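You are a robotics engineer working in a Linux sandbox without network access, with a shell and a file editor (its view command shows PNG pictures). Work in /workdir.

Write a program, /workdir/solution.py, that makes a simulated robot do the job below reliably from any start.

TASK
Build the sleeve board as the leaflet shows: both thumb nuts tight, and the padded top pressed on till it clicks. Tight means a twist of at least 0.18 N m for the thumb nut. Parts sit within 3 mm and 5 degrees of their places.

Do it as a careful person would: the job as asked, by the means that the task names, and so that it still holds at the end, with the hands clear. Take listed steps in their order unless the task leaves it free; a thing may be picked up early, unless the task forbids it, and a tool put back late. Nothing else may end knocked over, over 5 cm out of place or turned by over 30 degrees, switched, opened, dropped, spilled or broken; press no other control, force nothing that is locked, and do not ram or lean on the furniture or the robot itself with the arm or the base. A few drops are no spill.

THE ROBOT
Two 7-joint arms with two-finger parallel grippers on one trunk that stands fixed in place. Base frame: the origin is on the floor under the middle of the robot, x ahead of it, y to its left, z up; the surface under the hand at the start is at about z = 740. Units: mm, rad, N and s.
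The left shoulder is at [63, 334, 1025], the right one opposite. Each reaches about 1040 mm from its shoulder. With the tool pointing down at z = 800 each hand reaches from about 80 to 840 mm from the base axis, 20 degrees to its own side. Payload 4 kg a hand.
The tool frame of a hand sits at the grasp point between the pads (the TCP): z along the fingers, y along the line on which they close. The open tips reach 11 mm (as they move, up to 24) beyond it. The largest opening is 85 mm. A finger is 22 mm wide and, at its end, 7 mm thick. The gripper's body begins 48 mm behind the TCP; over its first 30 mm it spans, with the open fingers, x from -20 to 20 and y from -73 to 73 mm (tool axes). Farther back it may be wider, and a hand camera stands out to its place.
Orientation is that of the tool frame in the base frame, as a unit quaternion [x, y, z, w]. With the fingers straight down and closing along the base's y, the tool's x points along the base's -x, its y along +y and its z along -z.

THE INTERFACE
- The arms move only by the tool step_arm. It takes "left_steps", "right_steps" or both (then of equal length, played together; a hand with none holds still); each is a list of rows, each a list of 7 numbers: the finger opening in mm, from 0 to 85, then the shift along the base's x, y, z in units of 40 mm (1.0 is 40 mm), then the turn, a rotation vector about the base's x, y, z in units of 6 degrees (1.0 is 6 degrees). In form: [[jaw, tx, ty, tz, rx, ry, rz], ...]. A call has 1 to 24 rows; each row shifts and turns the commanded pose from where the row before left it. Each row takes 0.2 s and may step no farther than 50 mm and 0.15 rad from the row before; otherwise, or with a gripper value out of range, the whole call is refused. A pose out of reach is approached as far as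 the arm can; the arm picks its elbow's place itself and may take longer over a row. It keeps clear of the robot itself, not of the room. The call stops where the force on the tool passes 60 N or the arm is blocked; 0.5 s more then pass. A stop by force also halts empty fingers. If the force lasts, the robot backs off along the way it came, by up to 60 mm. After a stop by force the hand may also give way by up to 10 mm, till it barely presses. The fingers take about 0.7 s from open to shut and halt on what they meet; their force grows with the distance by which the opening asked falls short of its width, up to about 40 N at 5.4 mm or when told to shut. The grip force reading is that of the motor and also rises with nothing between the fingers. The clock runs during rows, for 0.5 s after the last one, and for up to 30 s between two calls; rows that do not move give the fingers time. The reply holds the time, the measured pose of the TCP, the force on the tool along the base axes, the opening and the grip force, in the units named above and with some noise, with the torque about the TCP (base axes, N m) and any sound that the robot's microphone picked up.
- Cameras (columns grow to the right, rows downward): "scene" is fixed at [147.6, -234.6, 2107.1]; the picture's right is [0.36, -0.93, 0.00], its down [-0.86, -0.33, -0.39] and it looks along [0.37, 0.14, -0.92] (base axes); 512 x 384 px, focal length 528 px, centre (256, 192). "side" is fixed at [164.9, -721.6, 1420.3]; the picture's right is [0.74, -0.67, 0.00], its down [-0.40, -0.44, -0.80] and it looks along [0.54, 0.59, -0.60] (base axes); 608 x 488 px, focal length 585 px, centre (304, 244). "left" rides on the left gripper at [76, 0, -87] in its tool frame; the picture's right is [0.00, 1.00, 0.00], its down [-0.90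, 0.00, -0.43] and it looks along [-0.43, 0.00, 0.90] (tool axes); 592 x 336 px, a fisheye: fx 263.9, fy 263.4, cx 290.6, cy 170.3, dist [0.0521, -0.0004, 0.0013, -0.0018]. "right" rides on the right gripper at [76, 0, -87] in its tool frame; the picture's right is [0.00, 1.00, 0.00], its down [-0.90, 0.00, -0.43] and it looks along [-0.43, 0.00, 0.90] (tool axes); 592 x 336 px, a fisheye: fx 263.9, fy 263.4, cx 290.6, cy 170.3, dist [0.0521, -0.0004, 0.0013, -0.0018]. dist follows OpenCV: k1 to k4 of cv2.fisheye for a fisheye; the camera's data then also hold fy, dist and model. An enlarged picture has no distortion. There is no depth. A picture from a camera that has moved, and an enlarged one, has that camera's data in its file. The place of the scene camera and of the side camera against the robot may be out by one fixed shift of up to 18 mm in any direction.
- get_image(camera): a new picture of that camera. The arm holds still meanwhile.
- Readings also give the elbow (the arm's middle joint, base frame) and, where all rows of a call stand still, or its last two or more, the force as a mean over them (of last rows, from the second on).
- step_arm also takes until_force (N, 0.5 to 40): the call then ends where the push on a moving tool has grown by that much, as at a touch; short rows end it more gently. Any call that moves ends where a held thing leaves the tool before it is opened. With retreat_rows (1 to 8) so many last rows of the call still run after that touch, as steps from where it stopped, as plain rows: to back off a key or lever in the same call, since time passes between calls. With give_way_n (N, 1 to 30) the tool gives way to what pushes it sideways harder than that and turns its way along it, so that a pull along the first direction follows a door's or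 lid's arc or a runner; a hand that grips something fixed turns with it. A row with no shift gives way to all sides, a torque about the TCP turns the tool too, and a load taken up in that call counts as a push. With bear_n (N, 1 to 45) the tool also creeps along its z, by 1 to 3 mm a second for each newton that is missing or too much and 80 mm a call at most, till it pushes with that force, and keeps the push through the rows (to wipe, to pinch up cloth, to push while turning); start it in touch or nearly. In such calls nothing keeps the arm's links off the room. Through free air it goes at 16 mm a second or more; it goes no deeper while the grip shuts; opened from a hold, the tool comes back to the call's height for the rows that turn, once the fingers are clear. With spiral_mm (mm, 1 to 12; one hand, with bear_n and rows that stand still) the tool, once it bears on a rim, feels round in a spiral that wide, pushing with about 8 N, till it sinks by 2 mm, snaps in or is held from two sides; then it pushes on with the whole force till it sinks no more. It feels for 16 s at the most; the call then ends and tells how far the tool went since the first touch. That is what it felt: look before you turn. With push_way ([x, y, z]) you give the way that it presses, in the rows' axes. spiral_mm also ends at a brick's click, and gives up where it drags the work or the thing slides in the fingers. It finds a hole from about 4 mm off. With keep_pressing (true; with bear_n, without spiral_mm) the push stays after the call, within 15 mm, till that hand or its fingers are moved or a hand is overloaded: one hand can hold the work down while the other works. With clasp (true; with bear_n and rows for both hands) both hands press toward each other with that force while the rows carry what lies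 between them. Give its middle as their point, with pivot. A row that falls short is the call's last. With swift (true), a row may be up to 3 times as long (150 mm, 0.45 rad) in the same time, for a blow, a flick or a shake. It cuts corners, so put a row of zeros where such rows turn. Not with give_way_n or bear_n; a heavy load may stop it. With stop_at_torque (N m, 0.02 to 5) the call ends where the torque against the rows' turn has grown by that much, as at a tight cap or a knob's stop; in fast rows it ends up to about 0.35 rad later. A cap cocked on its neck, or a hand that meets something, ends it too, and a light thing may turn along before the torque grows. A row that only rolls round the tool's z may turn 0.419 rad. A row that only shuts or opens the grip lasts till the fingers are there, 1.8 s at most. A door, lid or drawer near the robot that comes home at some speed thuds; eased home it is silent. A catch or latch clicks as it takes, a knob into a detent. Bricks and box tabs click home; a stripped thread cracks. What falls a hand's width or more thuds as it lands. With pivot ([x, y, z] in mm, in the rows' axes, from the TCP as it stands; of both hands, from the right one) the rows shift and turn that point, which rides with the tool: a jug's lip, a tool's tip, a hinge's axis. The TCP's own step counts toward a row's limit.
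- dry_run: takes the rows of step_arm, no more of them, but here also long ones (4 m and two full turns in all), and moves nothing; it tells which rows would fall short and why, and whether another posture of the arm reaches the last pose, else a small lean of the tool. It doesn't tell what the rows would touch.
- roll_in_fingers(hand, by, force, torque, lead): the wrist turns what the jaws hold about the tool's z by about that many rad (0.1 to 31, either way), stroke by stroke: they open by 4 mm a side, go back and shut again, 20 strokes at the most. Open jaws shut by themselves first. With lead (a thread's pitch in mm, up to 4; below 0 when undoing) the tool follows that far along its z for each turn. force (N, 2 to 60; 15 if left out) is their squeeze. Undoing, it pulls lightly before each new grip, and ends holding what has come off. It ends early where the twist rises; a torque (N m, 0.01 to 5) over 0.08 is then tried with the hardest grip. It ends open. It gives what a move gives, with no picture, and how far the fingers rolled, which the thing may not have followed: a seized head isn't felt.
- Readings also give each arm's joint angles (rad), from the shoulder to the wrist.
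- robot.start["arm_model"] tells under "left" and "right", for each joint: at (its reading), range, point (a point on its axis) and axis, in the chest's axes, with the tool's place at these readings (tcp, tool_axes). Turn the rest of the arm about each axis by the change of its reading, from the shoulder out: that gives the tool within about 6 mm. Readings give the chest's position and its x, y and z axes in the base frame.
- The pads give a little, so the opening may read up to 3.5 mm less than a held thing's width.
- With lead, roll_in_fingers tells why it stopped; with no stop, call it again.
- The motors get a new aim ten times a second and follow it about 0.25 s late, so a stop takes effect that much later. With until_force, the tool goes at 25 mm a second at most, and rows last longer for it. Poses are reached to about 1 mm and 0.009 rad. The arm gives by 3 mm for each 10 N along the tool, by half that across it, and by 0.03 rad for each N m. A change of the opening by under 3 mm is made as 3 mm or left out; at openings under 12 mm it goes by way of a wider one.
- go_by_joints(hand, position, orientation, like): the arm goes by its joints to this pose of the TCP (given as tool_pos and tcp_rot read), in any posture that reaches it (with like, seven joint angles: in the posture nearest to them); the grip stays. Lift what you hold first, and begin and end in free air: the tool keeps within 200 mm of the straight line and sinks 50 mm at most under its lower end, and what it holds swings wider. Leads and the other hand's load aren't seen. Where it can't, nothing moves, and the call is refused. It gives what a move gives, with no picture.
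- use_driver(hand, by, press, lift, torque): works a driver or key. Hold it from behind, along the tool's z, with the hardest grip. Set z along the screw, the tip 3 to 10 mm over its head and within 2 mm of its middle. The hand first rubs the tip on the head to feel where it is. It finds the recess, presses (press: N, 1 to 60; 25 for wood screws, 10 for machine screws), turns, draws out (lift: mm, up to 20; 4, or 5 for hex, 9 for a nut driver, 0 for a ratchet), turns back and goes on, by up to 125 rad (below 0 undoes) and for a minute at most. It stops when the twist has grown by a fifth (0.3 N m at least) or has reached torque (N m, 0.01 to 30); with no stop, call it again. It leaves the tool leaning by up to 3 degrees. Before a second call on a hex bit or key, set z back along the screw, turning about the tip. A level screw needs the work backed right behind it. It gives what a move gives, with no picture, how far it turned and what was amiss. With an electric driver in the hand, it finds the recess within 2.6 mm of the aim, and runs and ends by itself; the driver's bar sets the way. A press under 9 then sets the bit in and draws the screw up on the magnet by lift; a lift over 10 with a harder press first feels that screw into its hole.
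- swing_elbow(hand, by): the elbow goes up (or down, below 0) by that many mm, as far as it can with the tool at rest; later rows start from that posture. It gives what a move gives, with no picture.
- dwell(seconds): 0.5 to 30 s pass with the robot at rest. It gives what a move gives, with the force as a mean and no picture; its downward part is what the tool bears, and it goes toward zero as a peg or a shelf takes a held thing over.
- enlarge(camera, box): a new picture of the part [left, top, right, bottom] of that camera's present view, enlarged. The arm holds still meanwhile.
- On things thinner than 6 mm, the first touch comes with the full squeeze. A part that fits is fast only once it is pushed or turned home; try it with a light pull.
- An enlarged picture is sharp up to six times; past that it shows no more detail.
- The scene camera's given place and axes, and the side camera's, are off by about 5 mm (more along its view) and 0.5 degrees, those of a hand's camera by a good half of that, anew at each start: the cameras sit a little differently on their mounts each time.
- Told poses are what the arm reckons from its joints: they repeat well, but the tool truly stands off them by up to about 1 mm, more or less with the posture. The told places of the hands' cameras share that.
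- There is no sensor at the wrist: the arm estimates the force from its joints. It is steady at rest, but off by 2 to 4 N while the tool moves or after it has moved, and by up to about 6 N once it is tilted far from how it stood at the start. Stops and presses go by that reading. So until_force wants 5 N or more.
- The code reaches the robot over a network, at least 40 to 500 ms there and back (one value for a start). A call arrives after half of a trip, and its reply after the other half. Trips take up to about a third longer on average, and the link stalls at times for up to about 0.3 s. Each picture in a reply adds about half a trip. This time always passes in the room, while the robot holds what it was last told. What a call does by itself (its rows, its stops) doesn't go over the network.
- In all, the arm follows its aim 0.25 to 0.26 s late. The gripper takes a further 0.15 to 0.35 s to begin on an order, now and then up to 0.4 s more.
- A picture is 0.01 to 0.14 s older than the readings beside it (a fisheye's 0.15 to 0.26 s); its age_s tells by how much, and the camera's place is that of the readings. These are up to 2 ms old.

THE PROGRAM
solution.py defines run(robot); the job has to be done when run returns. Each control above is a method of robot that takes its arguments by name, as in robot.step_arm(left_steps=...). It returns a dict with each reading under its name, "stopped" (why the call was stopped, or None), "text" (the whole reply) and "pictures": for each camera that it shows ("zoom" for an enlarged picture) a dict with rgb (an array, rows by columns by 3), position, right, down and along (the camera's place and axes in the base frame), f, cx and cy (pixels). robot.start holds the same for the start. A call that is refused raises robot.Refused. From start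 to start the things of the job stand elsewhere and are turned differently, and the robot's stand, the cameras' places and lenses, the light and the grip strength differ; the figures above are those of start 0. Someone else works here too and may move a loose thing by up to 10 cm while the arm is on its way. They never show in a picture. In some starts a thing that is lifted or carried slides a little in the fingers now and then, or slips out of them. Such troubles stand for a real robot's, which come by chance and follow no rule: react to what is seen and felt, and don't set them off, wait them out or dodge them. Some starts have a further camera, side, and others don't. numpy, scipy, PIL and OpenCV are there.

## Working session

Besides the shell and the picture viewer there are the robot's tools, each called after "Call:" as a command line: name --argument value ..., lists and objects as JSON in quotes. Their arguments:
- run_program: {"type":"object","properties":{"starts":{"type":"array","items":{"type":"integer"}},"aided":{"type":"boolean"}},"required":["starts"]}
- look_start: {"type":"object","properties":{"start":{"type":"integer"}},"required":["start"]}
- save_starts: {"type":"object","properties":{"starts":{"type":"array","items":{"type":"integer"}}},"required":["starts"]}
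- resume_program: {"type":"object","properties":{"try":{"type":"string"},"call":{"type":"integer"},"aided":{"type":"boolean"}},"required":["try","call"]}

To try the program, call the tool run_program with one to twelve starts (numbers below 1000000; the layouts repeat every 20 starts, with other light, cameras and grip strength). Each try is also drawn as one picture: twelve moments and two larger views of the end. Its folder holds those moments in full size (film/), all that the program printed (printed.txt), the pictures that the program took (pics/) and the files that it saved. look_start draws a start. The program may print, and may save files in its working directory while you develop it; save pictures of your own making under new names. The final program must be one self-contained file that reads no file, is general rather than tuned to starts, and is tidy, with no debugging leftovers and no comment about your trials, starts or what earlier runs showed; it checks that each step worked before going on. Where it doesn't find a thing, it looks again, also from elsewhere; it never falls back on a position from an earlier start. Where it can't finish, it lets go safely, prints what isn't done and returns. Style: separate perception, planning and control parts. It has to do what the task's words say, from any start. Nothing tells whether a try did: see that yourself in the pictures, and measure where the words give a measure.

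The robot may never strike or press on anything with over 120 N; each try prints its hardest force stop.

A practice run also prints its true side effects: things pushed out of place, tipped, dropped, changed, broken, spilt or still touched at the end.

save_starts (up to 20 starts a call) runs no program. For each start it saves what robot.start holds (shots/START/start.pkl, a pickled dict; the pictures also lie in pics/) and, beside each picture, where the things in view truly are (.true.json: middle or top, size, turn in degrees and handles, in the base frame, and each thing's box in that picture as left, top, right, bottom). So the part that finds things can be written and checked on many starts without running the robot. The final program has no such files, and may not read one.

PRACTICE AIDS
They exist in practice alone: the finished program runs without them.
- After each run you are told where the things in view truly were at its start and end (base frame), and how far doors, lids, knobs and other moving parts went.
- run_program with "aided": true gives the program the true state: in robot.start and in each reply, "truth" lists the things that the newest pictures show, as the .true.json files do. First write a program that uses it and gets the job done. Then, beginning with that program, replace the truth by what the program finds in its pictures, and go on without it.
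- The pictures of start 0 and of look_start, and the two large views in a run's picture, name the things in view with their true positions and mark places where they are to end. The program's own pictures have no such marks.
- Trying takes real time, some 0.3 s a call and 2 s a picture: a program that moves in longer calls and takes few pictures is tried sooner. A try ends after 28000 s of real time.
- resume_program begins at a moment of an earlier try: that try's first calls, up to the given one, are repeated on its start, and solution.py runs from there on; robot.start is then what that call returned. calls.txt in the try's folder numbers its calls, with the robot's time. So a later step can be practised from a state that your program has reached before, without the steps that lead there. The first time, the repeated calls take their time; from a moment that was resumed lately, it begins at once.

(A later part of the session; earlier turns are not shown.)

```bash
cd /workdir && wc -l src/*.py && cat src/a_head.py src/b_fit.py
```

```text
  272 src/a_head.py
  273 src/b_fit.py
  239 src/c_spot.py
  236 src/d_plan.py
  288 src/e_hand.py
  441 src/f_job.py
 1749 total
"""Builds the sleeve board: posts, arm, washers, thumb nuts and padded top, in the leaflet's order.

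The file has four parts: geometry (frames and the shapes of the parts), perception (finding and
measuring parts in pictures), planning (reach, grips and free room) and control (the hands and
the steps of the job). Lengths are in mm and angles in rad.
"""
import itertools
from contextlib import suppress
from functools import partial

import cv2
import numpy as np
from scipy.ndimage import gaussian_filter1d
from scipy.optimize import least_squares
from scipy.spatial.transform import Rotation

# ======================================================================================
# Geometry
# ======================================================================================

AHEAD = np.array([1.0, 0.0, 0.0])
UP = np.array([0.0, 0.0, 1.0])

TABLE_Z = 740.0
TRAY_Z = TABLE_Z + 6.0
PIN_Z = TABLE_Z + 14.0          # the washers lie on pins
BATTEN_Z = TABLE_Z + 20.0       # the long parts lie on battens
BASE_Z = TABLE_Z + 18.0
POST_Z = BASE_Z + 77.0
ARM_Z = POST_Z + 14.0
WASHER_Z = ARM_Z + 3.0
NUT_Z = WASHER_Z + 13.0
TOP_Z = ARM_Z + 26.0
BOLT_Z = TABLE_Z + 127.0

BOLTS_ON_BASE = (15.0, 130.0)   # along each board, from its middle towards its wide end
BOLT_HOLES = (17.5, 132.5)
PEG_HOLES = (75.0, -117.0)
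PEG_LENGTH = 10.0
CLEAR_Z = TOP_Z + 12.0          # what is carried above this height clears all on the table
PITCH = 1.0
STRIPE_SPACING = 12.0           # on the padded top, on average; the pattern repeats after five


def wrap(angle):
    return (angle + np.pi) % (2 * np.pi) - np.pi


def direction(yaw):
    return np.array([np.cos(yaw), np.sin(yaw), 0.0])


def turn(vector):
    return Rotation.from_rotvec(vector).as_matrix()


def turn_between(first, second):
    """The rotation vector that takes the axes `first` to the axes `second`."""
    return Rotation.from_matrix(second @ first.T).as_rotvec()


class Pose:
    """A rigid frame: its origin `at`, and its `axes` as columns."""

    def __init__(self, at, axes=None):
        self.at = np.array(at, float)
        self.axes = np.eye(3) if axes is None else np.array(axes, float)

    @staticmethod
    def level(at, yaw=0.0):
        return Pose(at, turn(yaw * UP))

    def __matmul__(self, other):
        return Pose(self.point(other.at), self.axes @ other.axes)

    def inverse(self):
        return Pose(-self.axes.T @ self.at, self.axes.T)

    def point(self, local):
        return np.asarray(local, float) @ self.axes.T + self.at

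    def local(self, point):
        return (np.asarray(point, float) - self.at) @ self.axes

    def shifted(self, shift):
        return Pose(self.at + shift, self.axes)

    def at_height(self, z):
        return Pose([self.at[0], self.at[1], z], self.axes)

    def along(self, x, z):
        """The point at x along this frame, set to the height z."""
        return np.r_[self.point([x, 0, 0])[:2], z]

    def moved(self, twist):
        """Shifted by twist[:3] and turned about its origin by twist[3:]."""
        return Pose(self.at + twist[:3], turn(twist[3:]) @ self.axes)

    def spun(self, angle):
        return Pose(self.at, turn(angle * UP) @ self.axes)

    @property
    def yaw(self):
        return np.arctan2(self.axes[1, 0], self.axes[0, 0])

    @property
    def tilt(self):
        return np.arccos(np.clip(self.axes[2, 2], -1, 1))


def pose_through(points, stations, z):
    """The level pose at height z that has these two points at these places along its x."""
    way = (points[1] - points[0]) * np.sign(stations[1] - stations[0])
    yaw = np.arctan2(way[1], way[0])
    return Pose.level(np.mean(points, 0) - np.mean(stations) * direction(yaw), yaw).at_height(z)


def ring(radius, z, count, x=0.0):
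    """Points and tangents of a level circle."""
    angle = np.linspace(0, 2 * np.pi, count, endpoint=False)
    cos, sin = np.cos(angle), np.sin(angle)
    return np.c_[x + radius * cos, radius * sin, np.full(count, z)], np.c_[-sin, cos, 0 * cos]


class Shape:
    """Something whose lines can be looked for in a picture. It may have an `other_look` with other lines."""
    tint, stripes, other_look = None, (), None

    def edges(self, eye):
        """Points and tangents of the edges seen from `eye`, and which are the tinted outline."""
        return np.zeros((0, 3)), np.zeros((0, 3)), np.zeros(0, bool)


class Round(Shape):
    """A turned part. Its origin is the middle of its top face.

    `rings` are the (radius, z) of edges that are seen all round from above. Of `skirts` only the
    near half is seen, and of `brows` the far one. `walls` are the (radius, z, z) of its cylinders.
    `underside` gives the rings that it shows when it lies upside down, if these are others.
    """

    def __init__(self, name, radius, height, rings, skirts=(), brows=(), walls=(), underside=None):
        self.name, self.radius, self.height = name, radius, height
        self.rings, self.skirts, self.brows, self.walls = rings, skirts, brows, walls
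        if underside:
            self.other_look = Round(name, radius, height, underside, skirts, brows, walls)

    def edges(self, eye):
        parts = [ring(r, z, int(24 + 2 * r)) for r, z in self.rings]
        for halves, near, count in ((self.skirts, True, 24), (self.brows, False, 54)):
            for r, z in halves:
                points, tangents = ring(r, z, int(count + 2 * r))
                seen = (points[:, :2] @ eye[:2] > r * r) == near
                parts.append((points[seen], tangents[seen]))
        distance, bearing = np.hypot(eye[0], eye[1]), np.arctan2(eye[1], eye[0])
        for r, upper, lower in self.walls:
            if distance > 1.5 * r:
                z = np.arange(upper, lower, -max(1.0, (upper - lower) / 14))
                for side in (-1, 1):
                    foot = r * direction(bearing + side * np.arccos(r / distance))
                    parts.append((foot + np.outer(z, UP), np.tile(UP, (len(z), 1))))
        points, tangents = (np.vstack(column) for column in zip(*parts))
        return points, tangents, np.zeros(len(points), bool)


class Toppled(Shape):
    """A turned part that lies on its side. Its origin is its middle, and x runs along its axis.

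    `flank` gives distances from the middle and the part's radii there.
    """

    def __init__(self, upright, flank):
        self.name, self.radius, self.length, self.flank = upright.name, upright.radius, upright.height, flank
        self.upright, self.top_face = upright, Pose(-self.length / 2 * AHEAD, turn([0, -np.pi / 2, 0]))

    def edges(self, eye):
        half, bearing = self.length / 2 - 0.5, np.arctan2(eye[2], eye[1])
        span = np.arccos(min(self.radius / np.hypot(eye[1], eye[2]), 1.0))
        run, parts = np.linspace(-1, 1, 24), []
        for side in (-1, 1):
            outward = np.roll(direction(bearing + side * span), 1)
            flank = np.outer(np.interp(abs(half * run), *self.flank), outward)
            parts.append((flank + np.outer(half * run, AHEAD), np.tile(AHEAD, (len(run), 1))))
            angle = bearing + np.pi * (side * eye[0] > half) + span * run
            rim = (self.radius - 0.5) * np.c_[0 * run, np.cos(angle), np.sin(angle)]
            parts.append((rim + side * half * AHEAD, np.cross(AHEAD, rim)))
        points, tangents = (np.vstack(column) for column in zip(*parts))
        return points, tangents, np.zeros(len(points), bool)


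class Board(Shape):
    """A long part with rounded corners. Its origin is the middle of its top face, x to its wide end.

    `profile` lists the (inset, z) of its side from top to bottom, `holes` their (x, radius) and
    `stripes` the x of light lines across its face. `tint` weighs the log colours so that the
    board stands out from what is round it. With its side in the shade it shows only its face.
    """

    def __init__(self, name, length, widths, corners, profile, tint, holes=(), stripes=()):
        self.name, self.length, self.widths, self.holes = name, length, widths, holes
        self.stripes = np.array([(x, y, 0.0) for x in stripes for y in (-13.5, -4.5, 4.5, 13.5)])
        self.profile, self.tint = np.array(profile, float), np.array(tint, np.float32)
        self.height = -self.profile[-1, 1]
        self.outline, self.normals = self._trace(corners)
        if len(profile) > 2:
            self.other_look = Board(name, length, widths, corners, profile[:2], tint, holes, stripes)

    def width_at(self, x):
        return np.interp(x, [-self.length / 2, self.length / 2], self.widths)

    def outside(self, pose, points):
        """How far points lie outside the board at this pose, seen from above; below zero inside."""
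        x, y = np.moveaxis(pose.local(points)[..., :2], -1, 0)
        return np.maximum(np.abs(x) - self.length / 2, np.abs(y) - self.width_at(x) / 2)

    def _trace(self, corners, spacing=4.0):
        taper = np.arctan((self.widths[1] - self.widths[0]) / 2 / self.length)
        narrow, wide = corners
        x_narrow, x_wide = narrow - self.length / 2, self.length / 2 - wide
        y_narrow, y_wide = self.width_at(x_narrow) / 2 - narrow, self.width_at(x_wide) / 2 - wide
        side = np.pi / 2 + taper
        arcs = [(x_wide, y_wide, wide, 0, side), (x_narrow, y_narrow, narrow, side, np.pi),
                (x_narrow, -y_narrow, narrow, np.pi, 2 * np.pi - side),
                (x_wide, -y_wide, wide, -side, 0)]
        knots = []
        for x, y, r, start, end in arcs + arcs[:1]:
            knots += [(x + r * np.cos(a), y + r * np.sin(a), np.cos(a), np.sin(a))
                      for a in np.linspace(start, end, 24)]
        knots = np.array(knots[:4 * 24 + 1])
        run = np.r_[0, np.cumsum(np.linalg.norm(np.diff(knots[:, :2], axis=0), axis=1))]
        even = np.column_stack([np.interp(np.arange(0, run[-1], spacing), run, k) for k in knots.T])
        return even[:, :2], even[:, 2:]

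    def edges(self, eye):
        outward = ((self.outline - eye[:2]) * self.normals).sum(1)
        slope = (outward[:, None] - self.profile[:, 0]) / (eye[2] - self.profile[:, 1])
        inset, z = self.profile[slope.argmax(1)].T
        parts = [(np.c_[self.outline - inset[:, None] * self.normals, z],
                  np.c_[-self.normals[:, 1], self.normals[:, 0], 0 * z])]
        parts += [ring(r, 0.0, 20, x) for x, r in self.holes]
        points, tangents = (np.vstack(column) for column in zip(*parts))
        return points, tangents, np.arange(len(points)) < len(z)


class Cloth(Shape):
    """The stripes of a board without its outline. They alone tell how it sits between the fingers."""

    def __init__(self, board):
        self.stripes = board.stripes


WOODEN = (1.0, -1.0, 0.0)
BLUE = (-0.8, 0.0, 0.8)

POST = Round("post", 18.0, 75.0, rings=[(17.2, 0), (18, -0.8), (5.6, 0), (3.6, -2)],
             skirts=[(18, -12), (18, -74.2)], walls=[(18, -1, -12), (18, -64, -74)])
WASHER = Round("washer", 12.0, 3.0, rings=[(11.65, 0), (4.1, 0), (3.5, -0.6)], skirts=[(12, -2.6)])
NUT = Round("thumb nut", 13.0, 13.0, rings=[(12, 0), (13, -1), (4.35, 0), (3.35, -1)],
            skirts=[(13, -12)], walls=[(13, -1, -12)], underside=[(12.8, -1), (4.35, 0), (3.35, -1)])
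TOPPLED = {POST: Toppled(POST, ([0, 8, 20, 23.5, 26], [16.9, 17.0, 17.8, 16.6, 18.0])),
           NUT: Toppled(NUT, ([0], [12.9]))}
BOLT = Round("bolt", 3.0, 20.0, rings=[(2, 0)], brows=[(2.97, -1.5)], walls=[(2.97, -2, -10)])
PEG_HOLE = Round("peg hole", 4.3, 0.0, rings=[(4.3, 0)])
BASE = Board("base", 340.0, (110.0, 110.0), (20.0, 20.0), [(1, 0), (0, -1), (0, -18)], WOODEN)
ARM = Board("arm", 365.0, (45.0, 70.0), (20.0, 22.0), [(1, 0), (0, -1), (0, -14)], WOODEN,
            holes=[(x, 3.55) for x in BOLT_HOLES] + [(x, PEG_HOLE.radius) for x in PEG_HOLES])
TOP = Board("padded top", 365.0, (45.0, 70.0), (20.0, 22.0), [(4.1, 0), (1, -4), (0, -8), (0, -26)], BLUE,
            stripes=[STRIPE_SPACING * k + 0.22 * (k % 5) - 140.7 for k in range(-1, 26)])

LYING_Z = {POST: TRAY_Z + POST.height, WASHER: PIN_Z + WASHER.height, NUT: TRAY_Z + NUT.height,
           ARM: BATTEN_Z + ARM.height, TOP: BATTEN_Z + TOP.height}
SEATED_Z = {POST: POST_Z, ARM: ARM_Z, WASHER: WASHER_Z, NUT: NUT_Z, TOP: TOP_Z}

# ======================================================================================
# Perception
# ======================================================================================

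GOOD_FIT = 0.6                              # the share of a shape's lines that a picture has to show
SURVEY_HALF = np.array([230.0, 200.0])      # of the area in which one picture is searched for small parts
LOOK_ALIKES = {WASHER: (NUT,), NUT: (WASHER,), TOPPLED[NUT]: (NUT,)}


class View:
    """A picture with its camera.

    `mount` is how the camera truly sits against its told place, `table_colour` the hue that the
    table has in this camera, and `blockers` are (pose, low, high) boxes that stand in the way.
    """

    def __init__(self, picture, mount=None, table_colour=None, blockers=()):
        self.picture, self.blockers = picture, list(blockers)
        self.told = Pose(picture["position"],
                         np.column_stack([picture[k] for k in ("right", "down", "along")]))
        self.camera = self.told if mount is None else self.told @ mount
        self.rgb = np.asarray(picture["rgb"], np.float32)
        self.log = np.log(self.rgb + 15.0)
        self.table_colour = table_colour
        self._tensors = {}

    def project(self, points):
        """Pixel coordinates of points; those behind the camera fall far outside the picture."""
        lens, local = self.picture, self.camera.local(points)
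        if lens.get("model") == "fisheye":
            off = np.hypot(local[..., 0], local[..., 1]) + 1e-9
            angle = np.arctan2(off, local[..., 2])
            bent = angle * np.polyval(np.r_[lens["dist"][::-1], 1.0], angle ** 2)
            flat = local[..., :2] * (bent / off)[..., None]
            flat[angle > 1.1] = 99.0
        else:
            flat = local[..., :2] / np.maximum(local[..., 2:], 1e-3)
        return flat * (lens["f"], lens.get("fy", lens["f"])) + (lens["cx"] - 0.5, lens["cy"] - 0.5)

    def inside(self, pixels, margin=0.0):
        rows, columns = self.rgb.shape[:2]
        return ((pixels >= margin) & (pixels <= np.array([columns, rows]) - 1 - margin)).all(-1)

    def sees(self, points, margin=0.0):
        """Which points lie in the picture with no blocker before them."""
        seen = self.inside(self.project(points), margin)
        for pose, low, high in self.blockers:
            eye = pose.local(self.camera.at)
            ray = pose.local(points) - eye + 1e-9
            first, second = (low - eye) / ray, (high - eye) / ray
            enter, leave = np.minimum(first, second).max(-1), np.maximum(first, second).min(-1)
            seen &= ~((enter < leave) & (leave > 0) & (enter < 1))
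        return seen

    def sight_line(self, point):
        """The shift that raises a point by a millimetre and leaves its place in the picture."""
        return (point - self.camera.at) / (point - self.camera.at)[2]

    def scale(self, point):
        """Pixels to a millimetre at this point."""
        return self.picture["f"] / np.linalg.norm(point - self.camera.at)

    def hues(self, points):
        """Redness (red over green), warmth (green over blue) and lightness, against the table's."""
        red, green, blue = np.moveaxis(sample(self.log, self.project(points)), -1, 0)
        hues = np.stack([red - green, green - blue, (red + green + blue) / 3], -1)
        if self.table_colour is None:
            table = level_grid([550, 0, TABLE_Z], (250, 500), 10).reshape(-1, 3)
            self.table_colour = np.zeros(3)
            found = self.hues(table[self.sees(table)])
            self.table_colour = np.median(found[found[:, 0] < np.percentile(found[:, 0], 50)], 0)
        return hues - self.table_colour

    def tensor(self, blur):
        """The colour gradient's tensor (xx, xy, yy) at every pixel."""
        if blur not in self._tensors:
            self._tensors[blur] = gradient_tensor(self.log, blur)
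        return self._tensors[blur]


def sample(image, pixels):
    shape = pixels.shape[:-1]
    flat = np.clip(pixels, -1e4, 1e4).astype(np.float32).reshape(-1, 2)
    count, width = len(flat), 1024
    flat = np.pad(flat, ((0, width - count % width), (0, 0))).reshape(-1, width, 2)
    values = cv2.remap(image, flat, None, cv2.INTER_LINEAR, borderMode=cv2.BORDER_REPLICATE)
    return values.reshape(flat.shape[0] * width, -1)[:count].reshape(shape + image.shape[2:])


def gradient_tensor(image, blur):
    """Scaled so that a sharp step of height h gives about h squared across it."""
    smooth = cv2.GaussianBlur(image, (0, 0), blur)
    gx, gy = (cv2.Sobel(smooth, -1, 1 - k, k, scale=2.5 * np.hypot(blur, 1.0) / 8) for k in (0, 1))
    return np.dstack([(gx * gx).mean(2), (gx * gy).mean(2), (gy * gy).mean(2)])


def image_normals(view, points, tangents):
    along = view.project(points + 0.1 * tangents) - view.project(points)
    return along[:, ::-1] * [-1, 1] / (np.linalg.norm(along, axis=1, keepdims=True) + 1e-12)


def edge_pixels(view, shape, pose):
    """The shape's edges at this pose: points, their pixels and image normals, and outline flags."""
    points, tangents, outline = shape.edges(pose.local(view.camera.at))
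    points = pose.point(points)
    return points, view.project(points), image_normals(view, points, tangents @ pose.axes.T), outline


def summit(before, here, after):
    """Where a peak lies between three samples, counted from the middle one."""
    return np.clip((before - after) / (2 * np.minimum(before + after - 2 * here, -1e-6)), -1, 1)


def nearest_edges(view, shape, pixels, normals, outline, reach):
    """For each edge point: how far along its normal the picture's edge lies, and its contrast."""
    step = 0.5
    offsets = np.arange(-reach - 3, reach + 3 + step, step)
    sideways = np.c_[normals[:, 1], -normals[:, 0]]
    line = pixels[:, None] + offsets[:, None] * normals[:, None]
    colour = np.mean([sample(view.rgb, line + k * sideways[:, None]) for k in (-1.5, 0, 1.5)], 0)
    rise = (colour[:, 4:] - colour[:, :-4])[:, 4:-4]
    level = (colour[:, 12:] + colour[:, :-12]).mean(2) / 2 + 15.0
    slope = np.sqrt((rise ** 2).mean(2))
    contrast = slope / level
    if shape.tint is not None:
        tint = np.log(colour + 15.0) @ shape.tint
        drop = tint[:, :-12] - tint[:, 12:]
        contrast = np.where(outline[:, None], contrast * np.clip(drop / 0.05 - 0.4, 0, 1), contrast)
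    offsets = offsets[6:-6]
    before, here, after = slope[:, :-2], slope[:, 1:-1], slope[:, 2:]
    peak = (here >= before) & (here > after)
    contrast = contrast[:, 1:-1] * peak
    merit = contrast / (contrast + 0.15) * np.exp(-(offsets[1:-1] / reach) ** 2)
    rows, best = np.arange(len(pixels)), merit.argmax(1)
    return offsets[1:-1][best] + step * summit(before, here, after)[rows, best], contrast[rows, best]


def nearest_stripes(view, shape, pose):
    """The stripes' points in sight, where the picture has each of them, and its contrast."""
    step = 0.25
    patch = level_grid([0, 0, 0], (7.5, 4.5), step)[:, ::2] @ pose.axes.T
    points = pose.point(shape.stripes)
    points = points[view.sees(points[:, None, None] + patch[15:-1:15, ::9]).all((1, 2))]
    if not len(points):
        return points, points, np.zeros(0)
    red = sample(view.log, view.project(points[:, None, None] + patch))[..., 0].mean(2)
    ridge = -25 * gaussian_filter1d(red - red.mean(1, keepdims=True), 5, order=2)[:, 11:-11]
    rows, best = np.arange(len(points)), ridge[:, 1:-1].argmax(1) + 1
    before, here, after = (ridge[rows, best + k] for k in (-1, 0, 1))
    shifts = step * (best - ridge.shape[1] // 2 + summit(before, here, after))
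    return points, points + np.outer(shifts, pose.axes[:, 0]), np.maximum(here, 0)


def compare(view, shape, pose, reach):
    """The shape's lines in sight: points, image normals, the picture's offsets and contrasts."""
    points, pixels, normals, outline = edge_pixels(view, shape, pose)
    gaps, contrast = nearest_edges(view, shape, pixels, normals, outline, reach)
    lines = [column[view.sees(points, 4)] for column in (points, normals, gaps, contrast)]
    if len(shape.stripes):
        points, found, contrast = nearest_stripes(view, shape, pose)
        normals = image_normals(view, points, pose.axes[:, 1])
        gaps = ((view.project(found) - view.project(points)) * normals).sum(1)
        lines = [np.concatenate(pair) for pair in zip(lines, (points, normals, gaps, contrast))]
    return lines


def freedom(x=0.0, y=0.0, z=0.0, roll=0.0, pitch=0.0, yaw=0.0, axes=np.eye(3)):
    """Twists along and about these axes, each as large as the doubt about it."""
    twists = np.kron(np.eye(2), axes.T) * np.array([x, y, z, roll, pitch, yaw])[:, None]
    return twists[twists.any(1)]


def displaced(points, centre, twists):
    """The points after each of these small twists about the centre."""
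    return points + twists[:, None, :3] + np.cross(twists[:, None, 3:], points - centre)


def edge_evidence(view, pixels, normals, blur):
    """From 0 to 1: how clearly the picture has edges with these normals at these pixels."""
    xx, xy, yy = np.moveaxis(sample(view.tensor(blur), pixels), -1, 0)
    across = xx * normals[:, 0] ** 2 + 2 * xy * normals.prod(1) + yy * normals[:, 1] ** 2
    contrast = np.maximum(2 * across - xx - yy, 0) ** 0.5
    return contrast / (contrast + 0.12) * view.inside(pixels)


def search(view, shape, pose, free, keep):
    """The poses within the twists `free` at which the shape's edges lie best on the picture's."""
    points, _, normals, _ = edge_pixels(view, shape, pose)
    if len(shape.stripes):
        borders = pose.point(shape.stripes + np.outer((-1) ** np.arange(len(shape.stripes)), [1.2, 0, 0]))
        points, normals = np.r_[points, borders], np.r_[normals, image_normals(view, borders, pose.axes[:, 1])]
    points, normals = (column[view.sees(points)] for column in (points, normals))
    if not len(points):
        return [pose]
    spans = np.abs(((view.project(displaced(points, pose.at, free)) - view.project(points)) * normals).sum(2))
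    for blur in (1.5, 2.0, 3.0, 4.0, 6.0):
        counts = (np.percentile(spans, 90, axis=1) / (1.2 * blur) + 0.5).astype(int)
        if np.prod(2 * counts + 1.0) * len(points) < 3e6:
            break
    cells = np.indices(2 * counts + 1).reshape(len(counts), -1).T - counts
    twists = cells / np.maximum(counts, 1) @ free
    score = edge_evidence(view, view.project(displaced(points, pose.at, twists)), normals, blur).mean(1)
    poses = []
    for _ in range(keep):
        best = score.argmax()
        poses += [pose.moved(twists[best])] * bool(score[best] >= 0)
        score[np.abs(cells - cells[best]).max(1) < 5] = -1
    return poses


def refine(view, shape, start, free, reaches=(8, 5, 3, 2, 2)):
    """Fits the shape to the picture's lines. Returns its pose and the share of lines that agree."""
    amounts = np.zeros(len(free))
    for reach in reaches + (None,):
        pose = start.moved(amounts @ free)
        points, normals, gaps, contrast = compare(view, shape, pose, reach or 2)
        if len(points) < 15:
            return pose, 0.0
        if reach is None:
            return pose, float(np.mean((np.abs(gaps) < 1.2) & (contrast > 0.04)))
        nudged = view.project(displaced(points, pose.at, 1e-2 * free))
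        slopes = 1e2 * ((nudged - view.project(points)) * normals).sum(2).T
        change = np.zeros(len(free))
        for tolerance in (reach, reach / 2, reach / 4):
            weights = contrast ** 2 / (contrast ** 2 + 0.08 ** 2)
            weights = weights / (1 + ((gaps - slopes @ change) / tolerance) ** 2) ** 2
            change = np.linalg.solve(slopes.T * weights @ slopes + np.eye(len(free)),
                                     slopes.T * weights @ gaps - amounts)
        amounts = amounts + change


def best_fit(fits):
    return max(fits, key=lambda fit: fit[-1])


def measure(view, shape, guess, free, keep=3):
    """The shape's pose within the twists `free` of the guess, and the fit's quality from 0 to 1."""
    fit = best_fit(refine(view, shape, start, free) for start in search(view, shape, guess, free, keep))
    if shape.other_look and fit[1] < (0.92 if isinstance(shape, Board) else 0.72):
        return best_fit([fit, measure(view, shape.other_look, guess, free, keep)])
    return fit


def measure_upright(view, shape, guess, doubt, z_doubt=0.0):
    """Measures an upright round part whose top lies within `doubt` of `guess`."""
    return measure(view, shape, Pose(guess), freedom(x=doubt, y=doubt, z=z_doubt))


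def solve_mount(sightings, heights):
    """How a hand camera sits, from marks of known height seen from several sides.

    A sighting is (told camera pose, mark number, the mark in the camera's frame).
    Returns the mount, the marks' places and the miss of each sighting in mm.
    """
    def mount_of(x):
        return Pose(x[:3], turn(x[3:6]))

    def misses(x):
        marks = x[6:].reshape(-1, 3)
        found = np.array([(told @ mount_of(x)).local(marks[k]) for told, k, _ in sightings])
        return np.cross(found, rays)

    def residuals(x):
        return np.r_[misses(x).ravel() / 0.2, x[:3] / 6.0, x[3:6] / 0.006, (x[8::3] - heights) / 0.2]

    rays = np.array([seen / np.linalg.norm(seen) for _, _, seen in sightings])
    places = np.zeros((len(heights), 3))
    for told, k, seen in sightings:
        places[k] = told.point(seen)
    x = least_squares(residuals, np.r_[np.zeros(6), places.ravel()], loss="soft_l1", x_scale="jac").x
    return mount_of(x), x[6:].reshape(-1, 3), np.linalg.norm(misses(x), axis=1)
```

```bash
cd /workdir && cat src/c_spot.py
```

```text
def level_grid(middle, half, step):
    """Points of a level plane: rows along x and columns along y."""
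    x, y = (np.arange(-(h // step), h // step + 1) * step for h in half)
    return np.dstack(np.meshgrid(x, y, [0.0], indexing="ij")) + np.asarray(middle, float)


def is_wood(hues):
    return (np.abs(hues[..., 0] - 0.32) < 0.14) & (np.abs(hues[..., 1] - 0.33) < 0.22)


def is_table(hues):
    return (np.abs(hues[..., 0]) < 0.09) & (np.abs(hues[..., 1]) < 0.11) & (hues[..., 2] > -0.7)


def is_cloth(hues):
    return (hues[..., 1] + 0.12 * np.minimum(-hues[..., 2], 0.5) < -0.21) & (hues[..., 2] > -0.9)


def peaks(score, count, apart):
    """The places of the highest peaks, at least `apart` cells from each other."""
    score = score.copy()
    for _ in range(count):
        row, column = np.unravel_index(score.argmax(), score.shape)
        yield score[row, column], row, column
        cv2.circle(score, (int(column), int(row)), int(apart), -9.0, -1)


def spot_board(view, shape, z, base=None, step=4.0):
    """Where a board of this shape lies best in a wide picture, with a score of up to 1.

    The wood of the `base`, where that is given, is not taken for the board's.
    """
    points = level_grid([620, 0, z], (520, 800), step)
    hues = cv2.GaussianBlur(view.hues(points).astype(np.float32), (0, 0), 1.0 if shape is TOP else 0.3)
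    evidence = np.where(is_cloth(hues) if shape is TOP else is_wood(hues), 1.0, -1.0)
    evidence = (evidence * view.sees(points)).astype(np.float32)
    if base is not None and shape is ARM:
        evidence[BASE.outside(base, points) < 20] = 0.0
    around = level_grid([0, 0, 0], (200, 200), step)
    best = (-1.0, None)
    for yaw in np.radians(np.arange(0, 180 if shape is BASE else 360, 3)):
        outside = shape.outside(Pose.level([0, 0, 0], yaw), around)
        body, band = outside < 0, (outside > 0) & (outside < 18)
        kernel = (body / body.sum() - band / band.sum()).astype(np.float32) / 2
        score, row, column = next(peaks(cv2.filter2D(evidence, -1, kernel, borderType=0), 1, 1))
        if score > best[0]:
            best = (score, Pose.level(points[row, column], yaw))
    return best[1], float(best[0])


def measure_board(view, shape, guess):
    """Measures a board that lies near `guess`, either way round."""
    free = freedom(x=12, y=10, z=1, yaw=0.06, axes=guess.axes)
    return best_fit(measure(view, shape, guess.spun(spin), free) for spin in (0, np.pi))


def measure_loose_board(view, shape, guess):
    """Measures a board that shows near `guess`, but may lie higher, lower or aslant."""
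    def fit(rise, pitch, spin):
        start = guess.shifted(rise * view.sight_line(guess.at)) @ hand_pose([0, 0, 0], spin, pitch)
        starts = search(view, shape, start, freedom(x=60, y=14, yaw=0.07, axes=start.axes), 2)
        return best_fit(refine(view, shape, pose, free, (12, 12, 8, 5, 3, 2, 2)) for pose in starts)

    level = measure_board(view, shape, guess)
    if level[1] > 0.8:
        return level
    free = freedom(x=20, y=20, z=25, roll=0.15, pitch=0.15, yaw=0.06, axes=guess.axes)
    lies = ((-22, 0), (0, 0), (30, 0), (80, 0), (0, -0.12), (0, 0.12), (45, -0.33), (45, 0.33))
    aslant = best_fit(fit(rise, pitch, spin) for rise, pitch in lies for spin in (0, np.pi))
    return aslant if aslant[1] > level[1] + 0.05 else level


def spot_round(view, shape, z, middle, count=5, step=1.0):
    """Places at height z where a picture shows the part's face: two circles, one inside the other."""
    points = level_grid([middle[0], middle[1], z], SURVEY_HALF, step)
    tensor = gradient_tensor(sample(view.log, view.project(points)), 0.8)
    tensor /= (np.sqrt(tensor[..., 0] + tensor[..., 2]) + 0.15)[..., None] ** 2
    tensor *= view.sees(points)[..., None]
    around = level_grid([0, 0, 0], (shape.radius + 3,) * 2, step)
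    radius, twice = np.linalg.norm(around, axis=2), 2 * np.arctan2(around[..., 0], around[..., 1])
    score = 1.0
    for circle in (shape.radius - 0.4, shape.rings[-1][0] + 0.3):
        weight = np.exp(-((radius - circle) / 0.8) ** 2)
        weight /= weight.sum()
        radial = (cv2.filter2D(tensor[..., 0] - tensor[..., 2], -1, weight * np.cos(twice))
                  + cv2.filter2D(2 * tensor[..., 1], -1, weight * np.sin(twice)))
        score = score * np.sqrt(np.maximum(radial, 0))
    return [Pose(points[row, column]) for peak, row, column in peaks(score, count, shape.radius / step) if peak > 0.2]


def through_marks(fits, stations, z, slack):
    """The pose that has two measured marks at these stations, and the worse mark's quality."""
    places, qualities = zip(*((pose.at, quality) for pose, quality in fits))
    stretch = np.linalg.norm(places[1] - places[0]) - np.ptp(stations)
    return pose_through(places, stations, z), min(qualities) * (abs(stretch) < slack)


def measure_mounted_arm(view, middle, last_seen):
    """Measures the arm on its posts by its peg holes. The quality is that of the bolts where it then has them."""
    def with_bolts(pose):
        marks = ((BOLT, BOLT_Z), (NUT, NUT_Z))
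        return pose, np.mean([max(measure_upright(view, shape, pose.along(x, z), 4.0, 3.0)[1] for shape, z in marks)
                              for x in BOLT_HOLES])

    holes = [measure_upright(view, PEG_HOLE, guess.at, 2.0) for guess in spot_round(view, PEG_HOLE, ARM_Z, middle, 20)]
    pairs = [through_marks(pair, PEG_HOLES, ARM_Z, 6.0) for pair in itertools.permutations(holes, 2)]
    fits = [with_bolts(pose) for pose, quality in pairs if quality > GOOD_FIT and np.cos(pose.yaw - last_seen.yaw) > 0]
    return best_fit([fit for fit in fits if fit[1] > 0.65] or [with_bolts(last_seen)])


def looks_brass(view, top):
    """Whether the part with this top is yellow. Its face may glare white, so its rim and side count too."""
    rim = ring(12.5, -0.5, 48)[0]
    rim = rim[np.argsort(rim @ (view.camera.at - top))[-16:]]
    face, rim, side = (np.median(view.hues(top + points)[:, 1]) for points in (ring(8.5, 0, 24)[0], rim, rim - 7 * UP))
    return face > 0.12 or max(rim, side) > 0.45


def has_colour(view, shape, at):
    """Whether what shows at this place has the colour of such a part."""
    if isinstance(shape, Toppled):
        hues = view.hues(at[..., None, :] + ring(4.0, 0, 8)[0]).mean(-2)
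        return (np.abs(hues[..., 0] - 0.32) < 0.18) & (hues[..., 1] > (0.36 if shape is TOPPLED[NUT] else 0.08))
    return shape is POST or looks_brass(view, at) == (shape is NUT)


def measure_from_afar(view, shape, guess):
    """Measures a small part in a picture that is too coarse to tell its height or slant."""
    return measure(view, shape, guess, freedom(x=3, y=3, z=1, yaw=0.08 * isinstance(shape, Toppled)))


def measure_from_near(view, shape, guess, doubt=10.0):
    """Measures a small part that shows near `guess`, but may lie higher, lower or aslant."""
    def fit(start, slide, rise, tilt, keep):
        free = freedom(x=slide, y=slide, roll=tilt * (not toppled), pitch=tilt, yaw=0.15 * toppled, axes=guess.axes)
        free = np.vstack([free, np.r_[rise * view.sight_line(guess.at), 0, 0, 0]])
        pose, quality = measure(view, shape, start, free, keep)
        return pose, quality * (abs(pose.at[2] - guess.at[2]) < 28.0)

    toppled = isinstance(shape, Toppled)
    level = fit(guess, doubt, 16.0, 0.0, 3)
    if level[1] > 0.8:
        return level
    start, slide, count = (guess, doubt, 2) if toppled else (level[0], 3.0, 8)
    hinges = [direction(guess.yaw + np.pi / 2 + 2 * np.pi * k / count) for k in range(count)]
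    aslant = best_fit(fit(start.moved(np.r_[0, 0, 0, 0.35 * hinge]), slide, 10.0, 0.15, 1) for hinge in hinges)
    return aslant if aslant[1] > level[1] + 0.08 else level


def identify(view, shape, guess, method):
    """Measures what was taken for this shape. Returns the shape that it has, its pose and the fit's quality."""
    fits = []
    for kind in (shape, *LOOK_ALIKES.get(shape, ())):
        pose, quality = method(view, kind, guess)
        fits.append((kind, pose, quality - 0.3 * (not has_colour(view, kind, pose.at))))
    return best_fit(fits)


def spot_toppled(view, shape, middle, count=5):
    """Poses at which a picture best shows the outline of such a part round a patch of its colour."""
    guesses = []
    for centre in level_grid([middle[0], middle[1], TRAY_Z + shape.radius], SURVEY_HALF + 40, 80.0).reshape(-1, 3):
        places = level_grid(centre, (40, 40), 2.0).reshape(-1, 3)
        places = places[view.sees(places) & has_colour(view, shape, places)]
        if len(places):
            shifts, fits = view.project(places) - view.project(centre), []
            for yaw in np.radians(np.arange(0, 180, 6)):
                _, pixels, normals, _ = edge_pixels(view, shape, Pose.level(centre, yaw))
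                sides = edge_evidence(view, pixels + shifts[:, None], normals, 2.0).reshape(len(places), 4, -1)
                score = sides.mean(2).prod(1) ** 0.25
                fits.append((Pose.level(places[score.argmax()], yaw), score.max()))
            guesses.append(best_fit(fits))
    return [pose for pose, score in sorted(guesses, key=lambda guess: -guess[1])[:count] if score > 0.4]


def confirmed(view, guesses, least):
    """Those (shape, pose) guesses that fit the picture with at least this quality, the best first."""
    found = []
    fits = [identify(view, shape, guess, measure_from_afar) for shape, guess in guesses]
    for kind, pose, quality in sorted(fits, key=lambda fit: -fit[2]):
        if quality > least and all(np.linalg.norm(pose.at - other.at) > 15 for _, other in found):
            found.append((kind, pose))
    return found


def spot_small_parts(view, middle, arm=None):
    """The (shape, pose) of the upright posts, washers and nuts round this place, also on the `arm`."""
    guesses = [(shape, pose) for shape in (POST, WASHER, NUT)
               for pose in spot_round(view, shape, LYING_Z[shape], middle)]
    if arm is not None:
        guesses += [(shape, pose) for shape in (WASHER, NUT)
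                    for pose in spot_round(view, shape, ARM_Z + shape.height, middle) if ARM.outside(arm, pose.at) < 0]
    return confirmed(view, guesses, GOOD_FIT)


def spot_toppled_parts(view, middle, shape):
    """The (shape, pose) of what may be such toppled parts round this place."""
    return confirmed(view, [(shape, pose) for pose in spot_toppled(view, shape, middle)], 0.5)


def shows_on_bolt(view, base, pose):
    """Whether a part that was spotted at this pose is only one that sits on a bolt."""
    seats = np.array([base.along(x, z) for x in BOLTS_ON_BASE for z in (POST_Z, WASHER_Z, NUT_Z)])
    return np.linalg.norm(view.project(seats) - view.project(pose.at), axis=1).min() < 12 * view.scale(pose.at)


def measure_held(view, shape, hand, held, slide):
    """Measures a part between the fingers, where it may have slid or swivelled from `held`."""
    long = isinstance(shape, Board)
    lines = Cloth(shape) if shape is TOP else shape
    free = freedom(x=slide, y=0.5, z=8, roll=0.01, pitch=0.08 if long else 0.3, yaw=0.01 * long, axes=hand.axes)
    fits = [refine(view, lines, hand @ held, free)]
    if long or fits[0][1] < 0.8:
        fits.append(measure(view, lines, hand @ held.shifted(-5 * UP), free, keep=6))
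    if shape is TOP:
        found = hand.inverse() @ best_fit(fits)[0]
        nearest = round((held.at[0] - found.at[0]) / STRIPE_SPACING)
        fits = [refine(view, lines, hand @ found @ Pose([(nearest + k) * STRIPE_SPACING, 0, 0]), free)
                for k in range(-2, 3)]
    pose, quality = best_fit(fits)
    return hand.inverse() @ pose, quality


def aligned(view, base):
    """The view, with its camera so shifted that it shows the base where that is known to be."""
    seen, _ = measure_board(view, BASE, spot_board(view, BASE, BASE_Z)[0])
    return View(view.picture, view.told.inverse() @ view.camera.shifted(base.at - seen.at))


def free_room(view, base):
    """How far each point of the table is from anything but the base. Returns it as a function."""
    step, half = 4.0, np.array([520.0, 800.0])
    points = level_grid([620, 0, TABLE_Z], half, step)
    hues = cv2.GaussianBlur(view.hues(points).astype(np.float32), (0, 0), 0.8)
    taken = ~(is_table(hues) & view.sees(points)) & (BASE.outside(base, points) > 12)
    taken = cv2.morphologyEx(taken.astype(np.uint8), cv2.MORPH_OPEN, np.ones((5, 5), np.uint8))
    room = cv2.distanceTransform(1 - taken, cv2.DIST_L2, 5) * step
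    return lambda places: sample(room, ((places - points[0, 0]) / step)[..., 1::-1])
```

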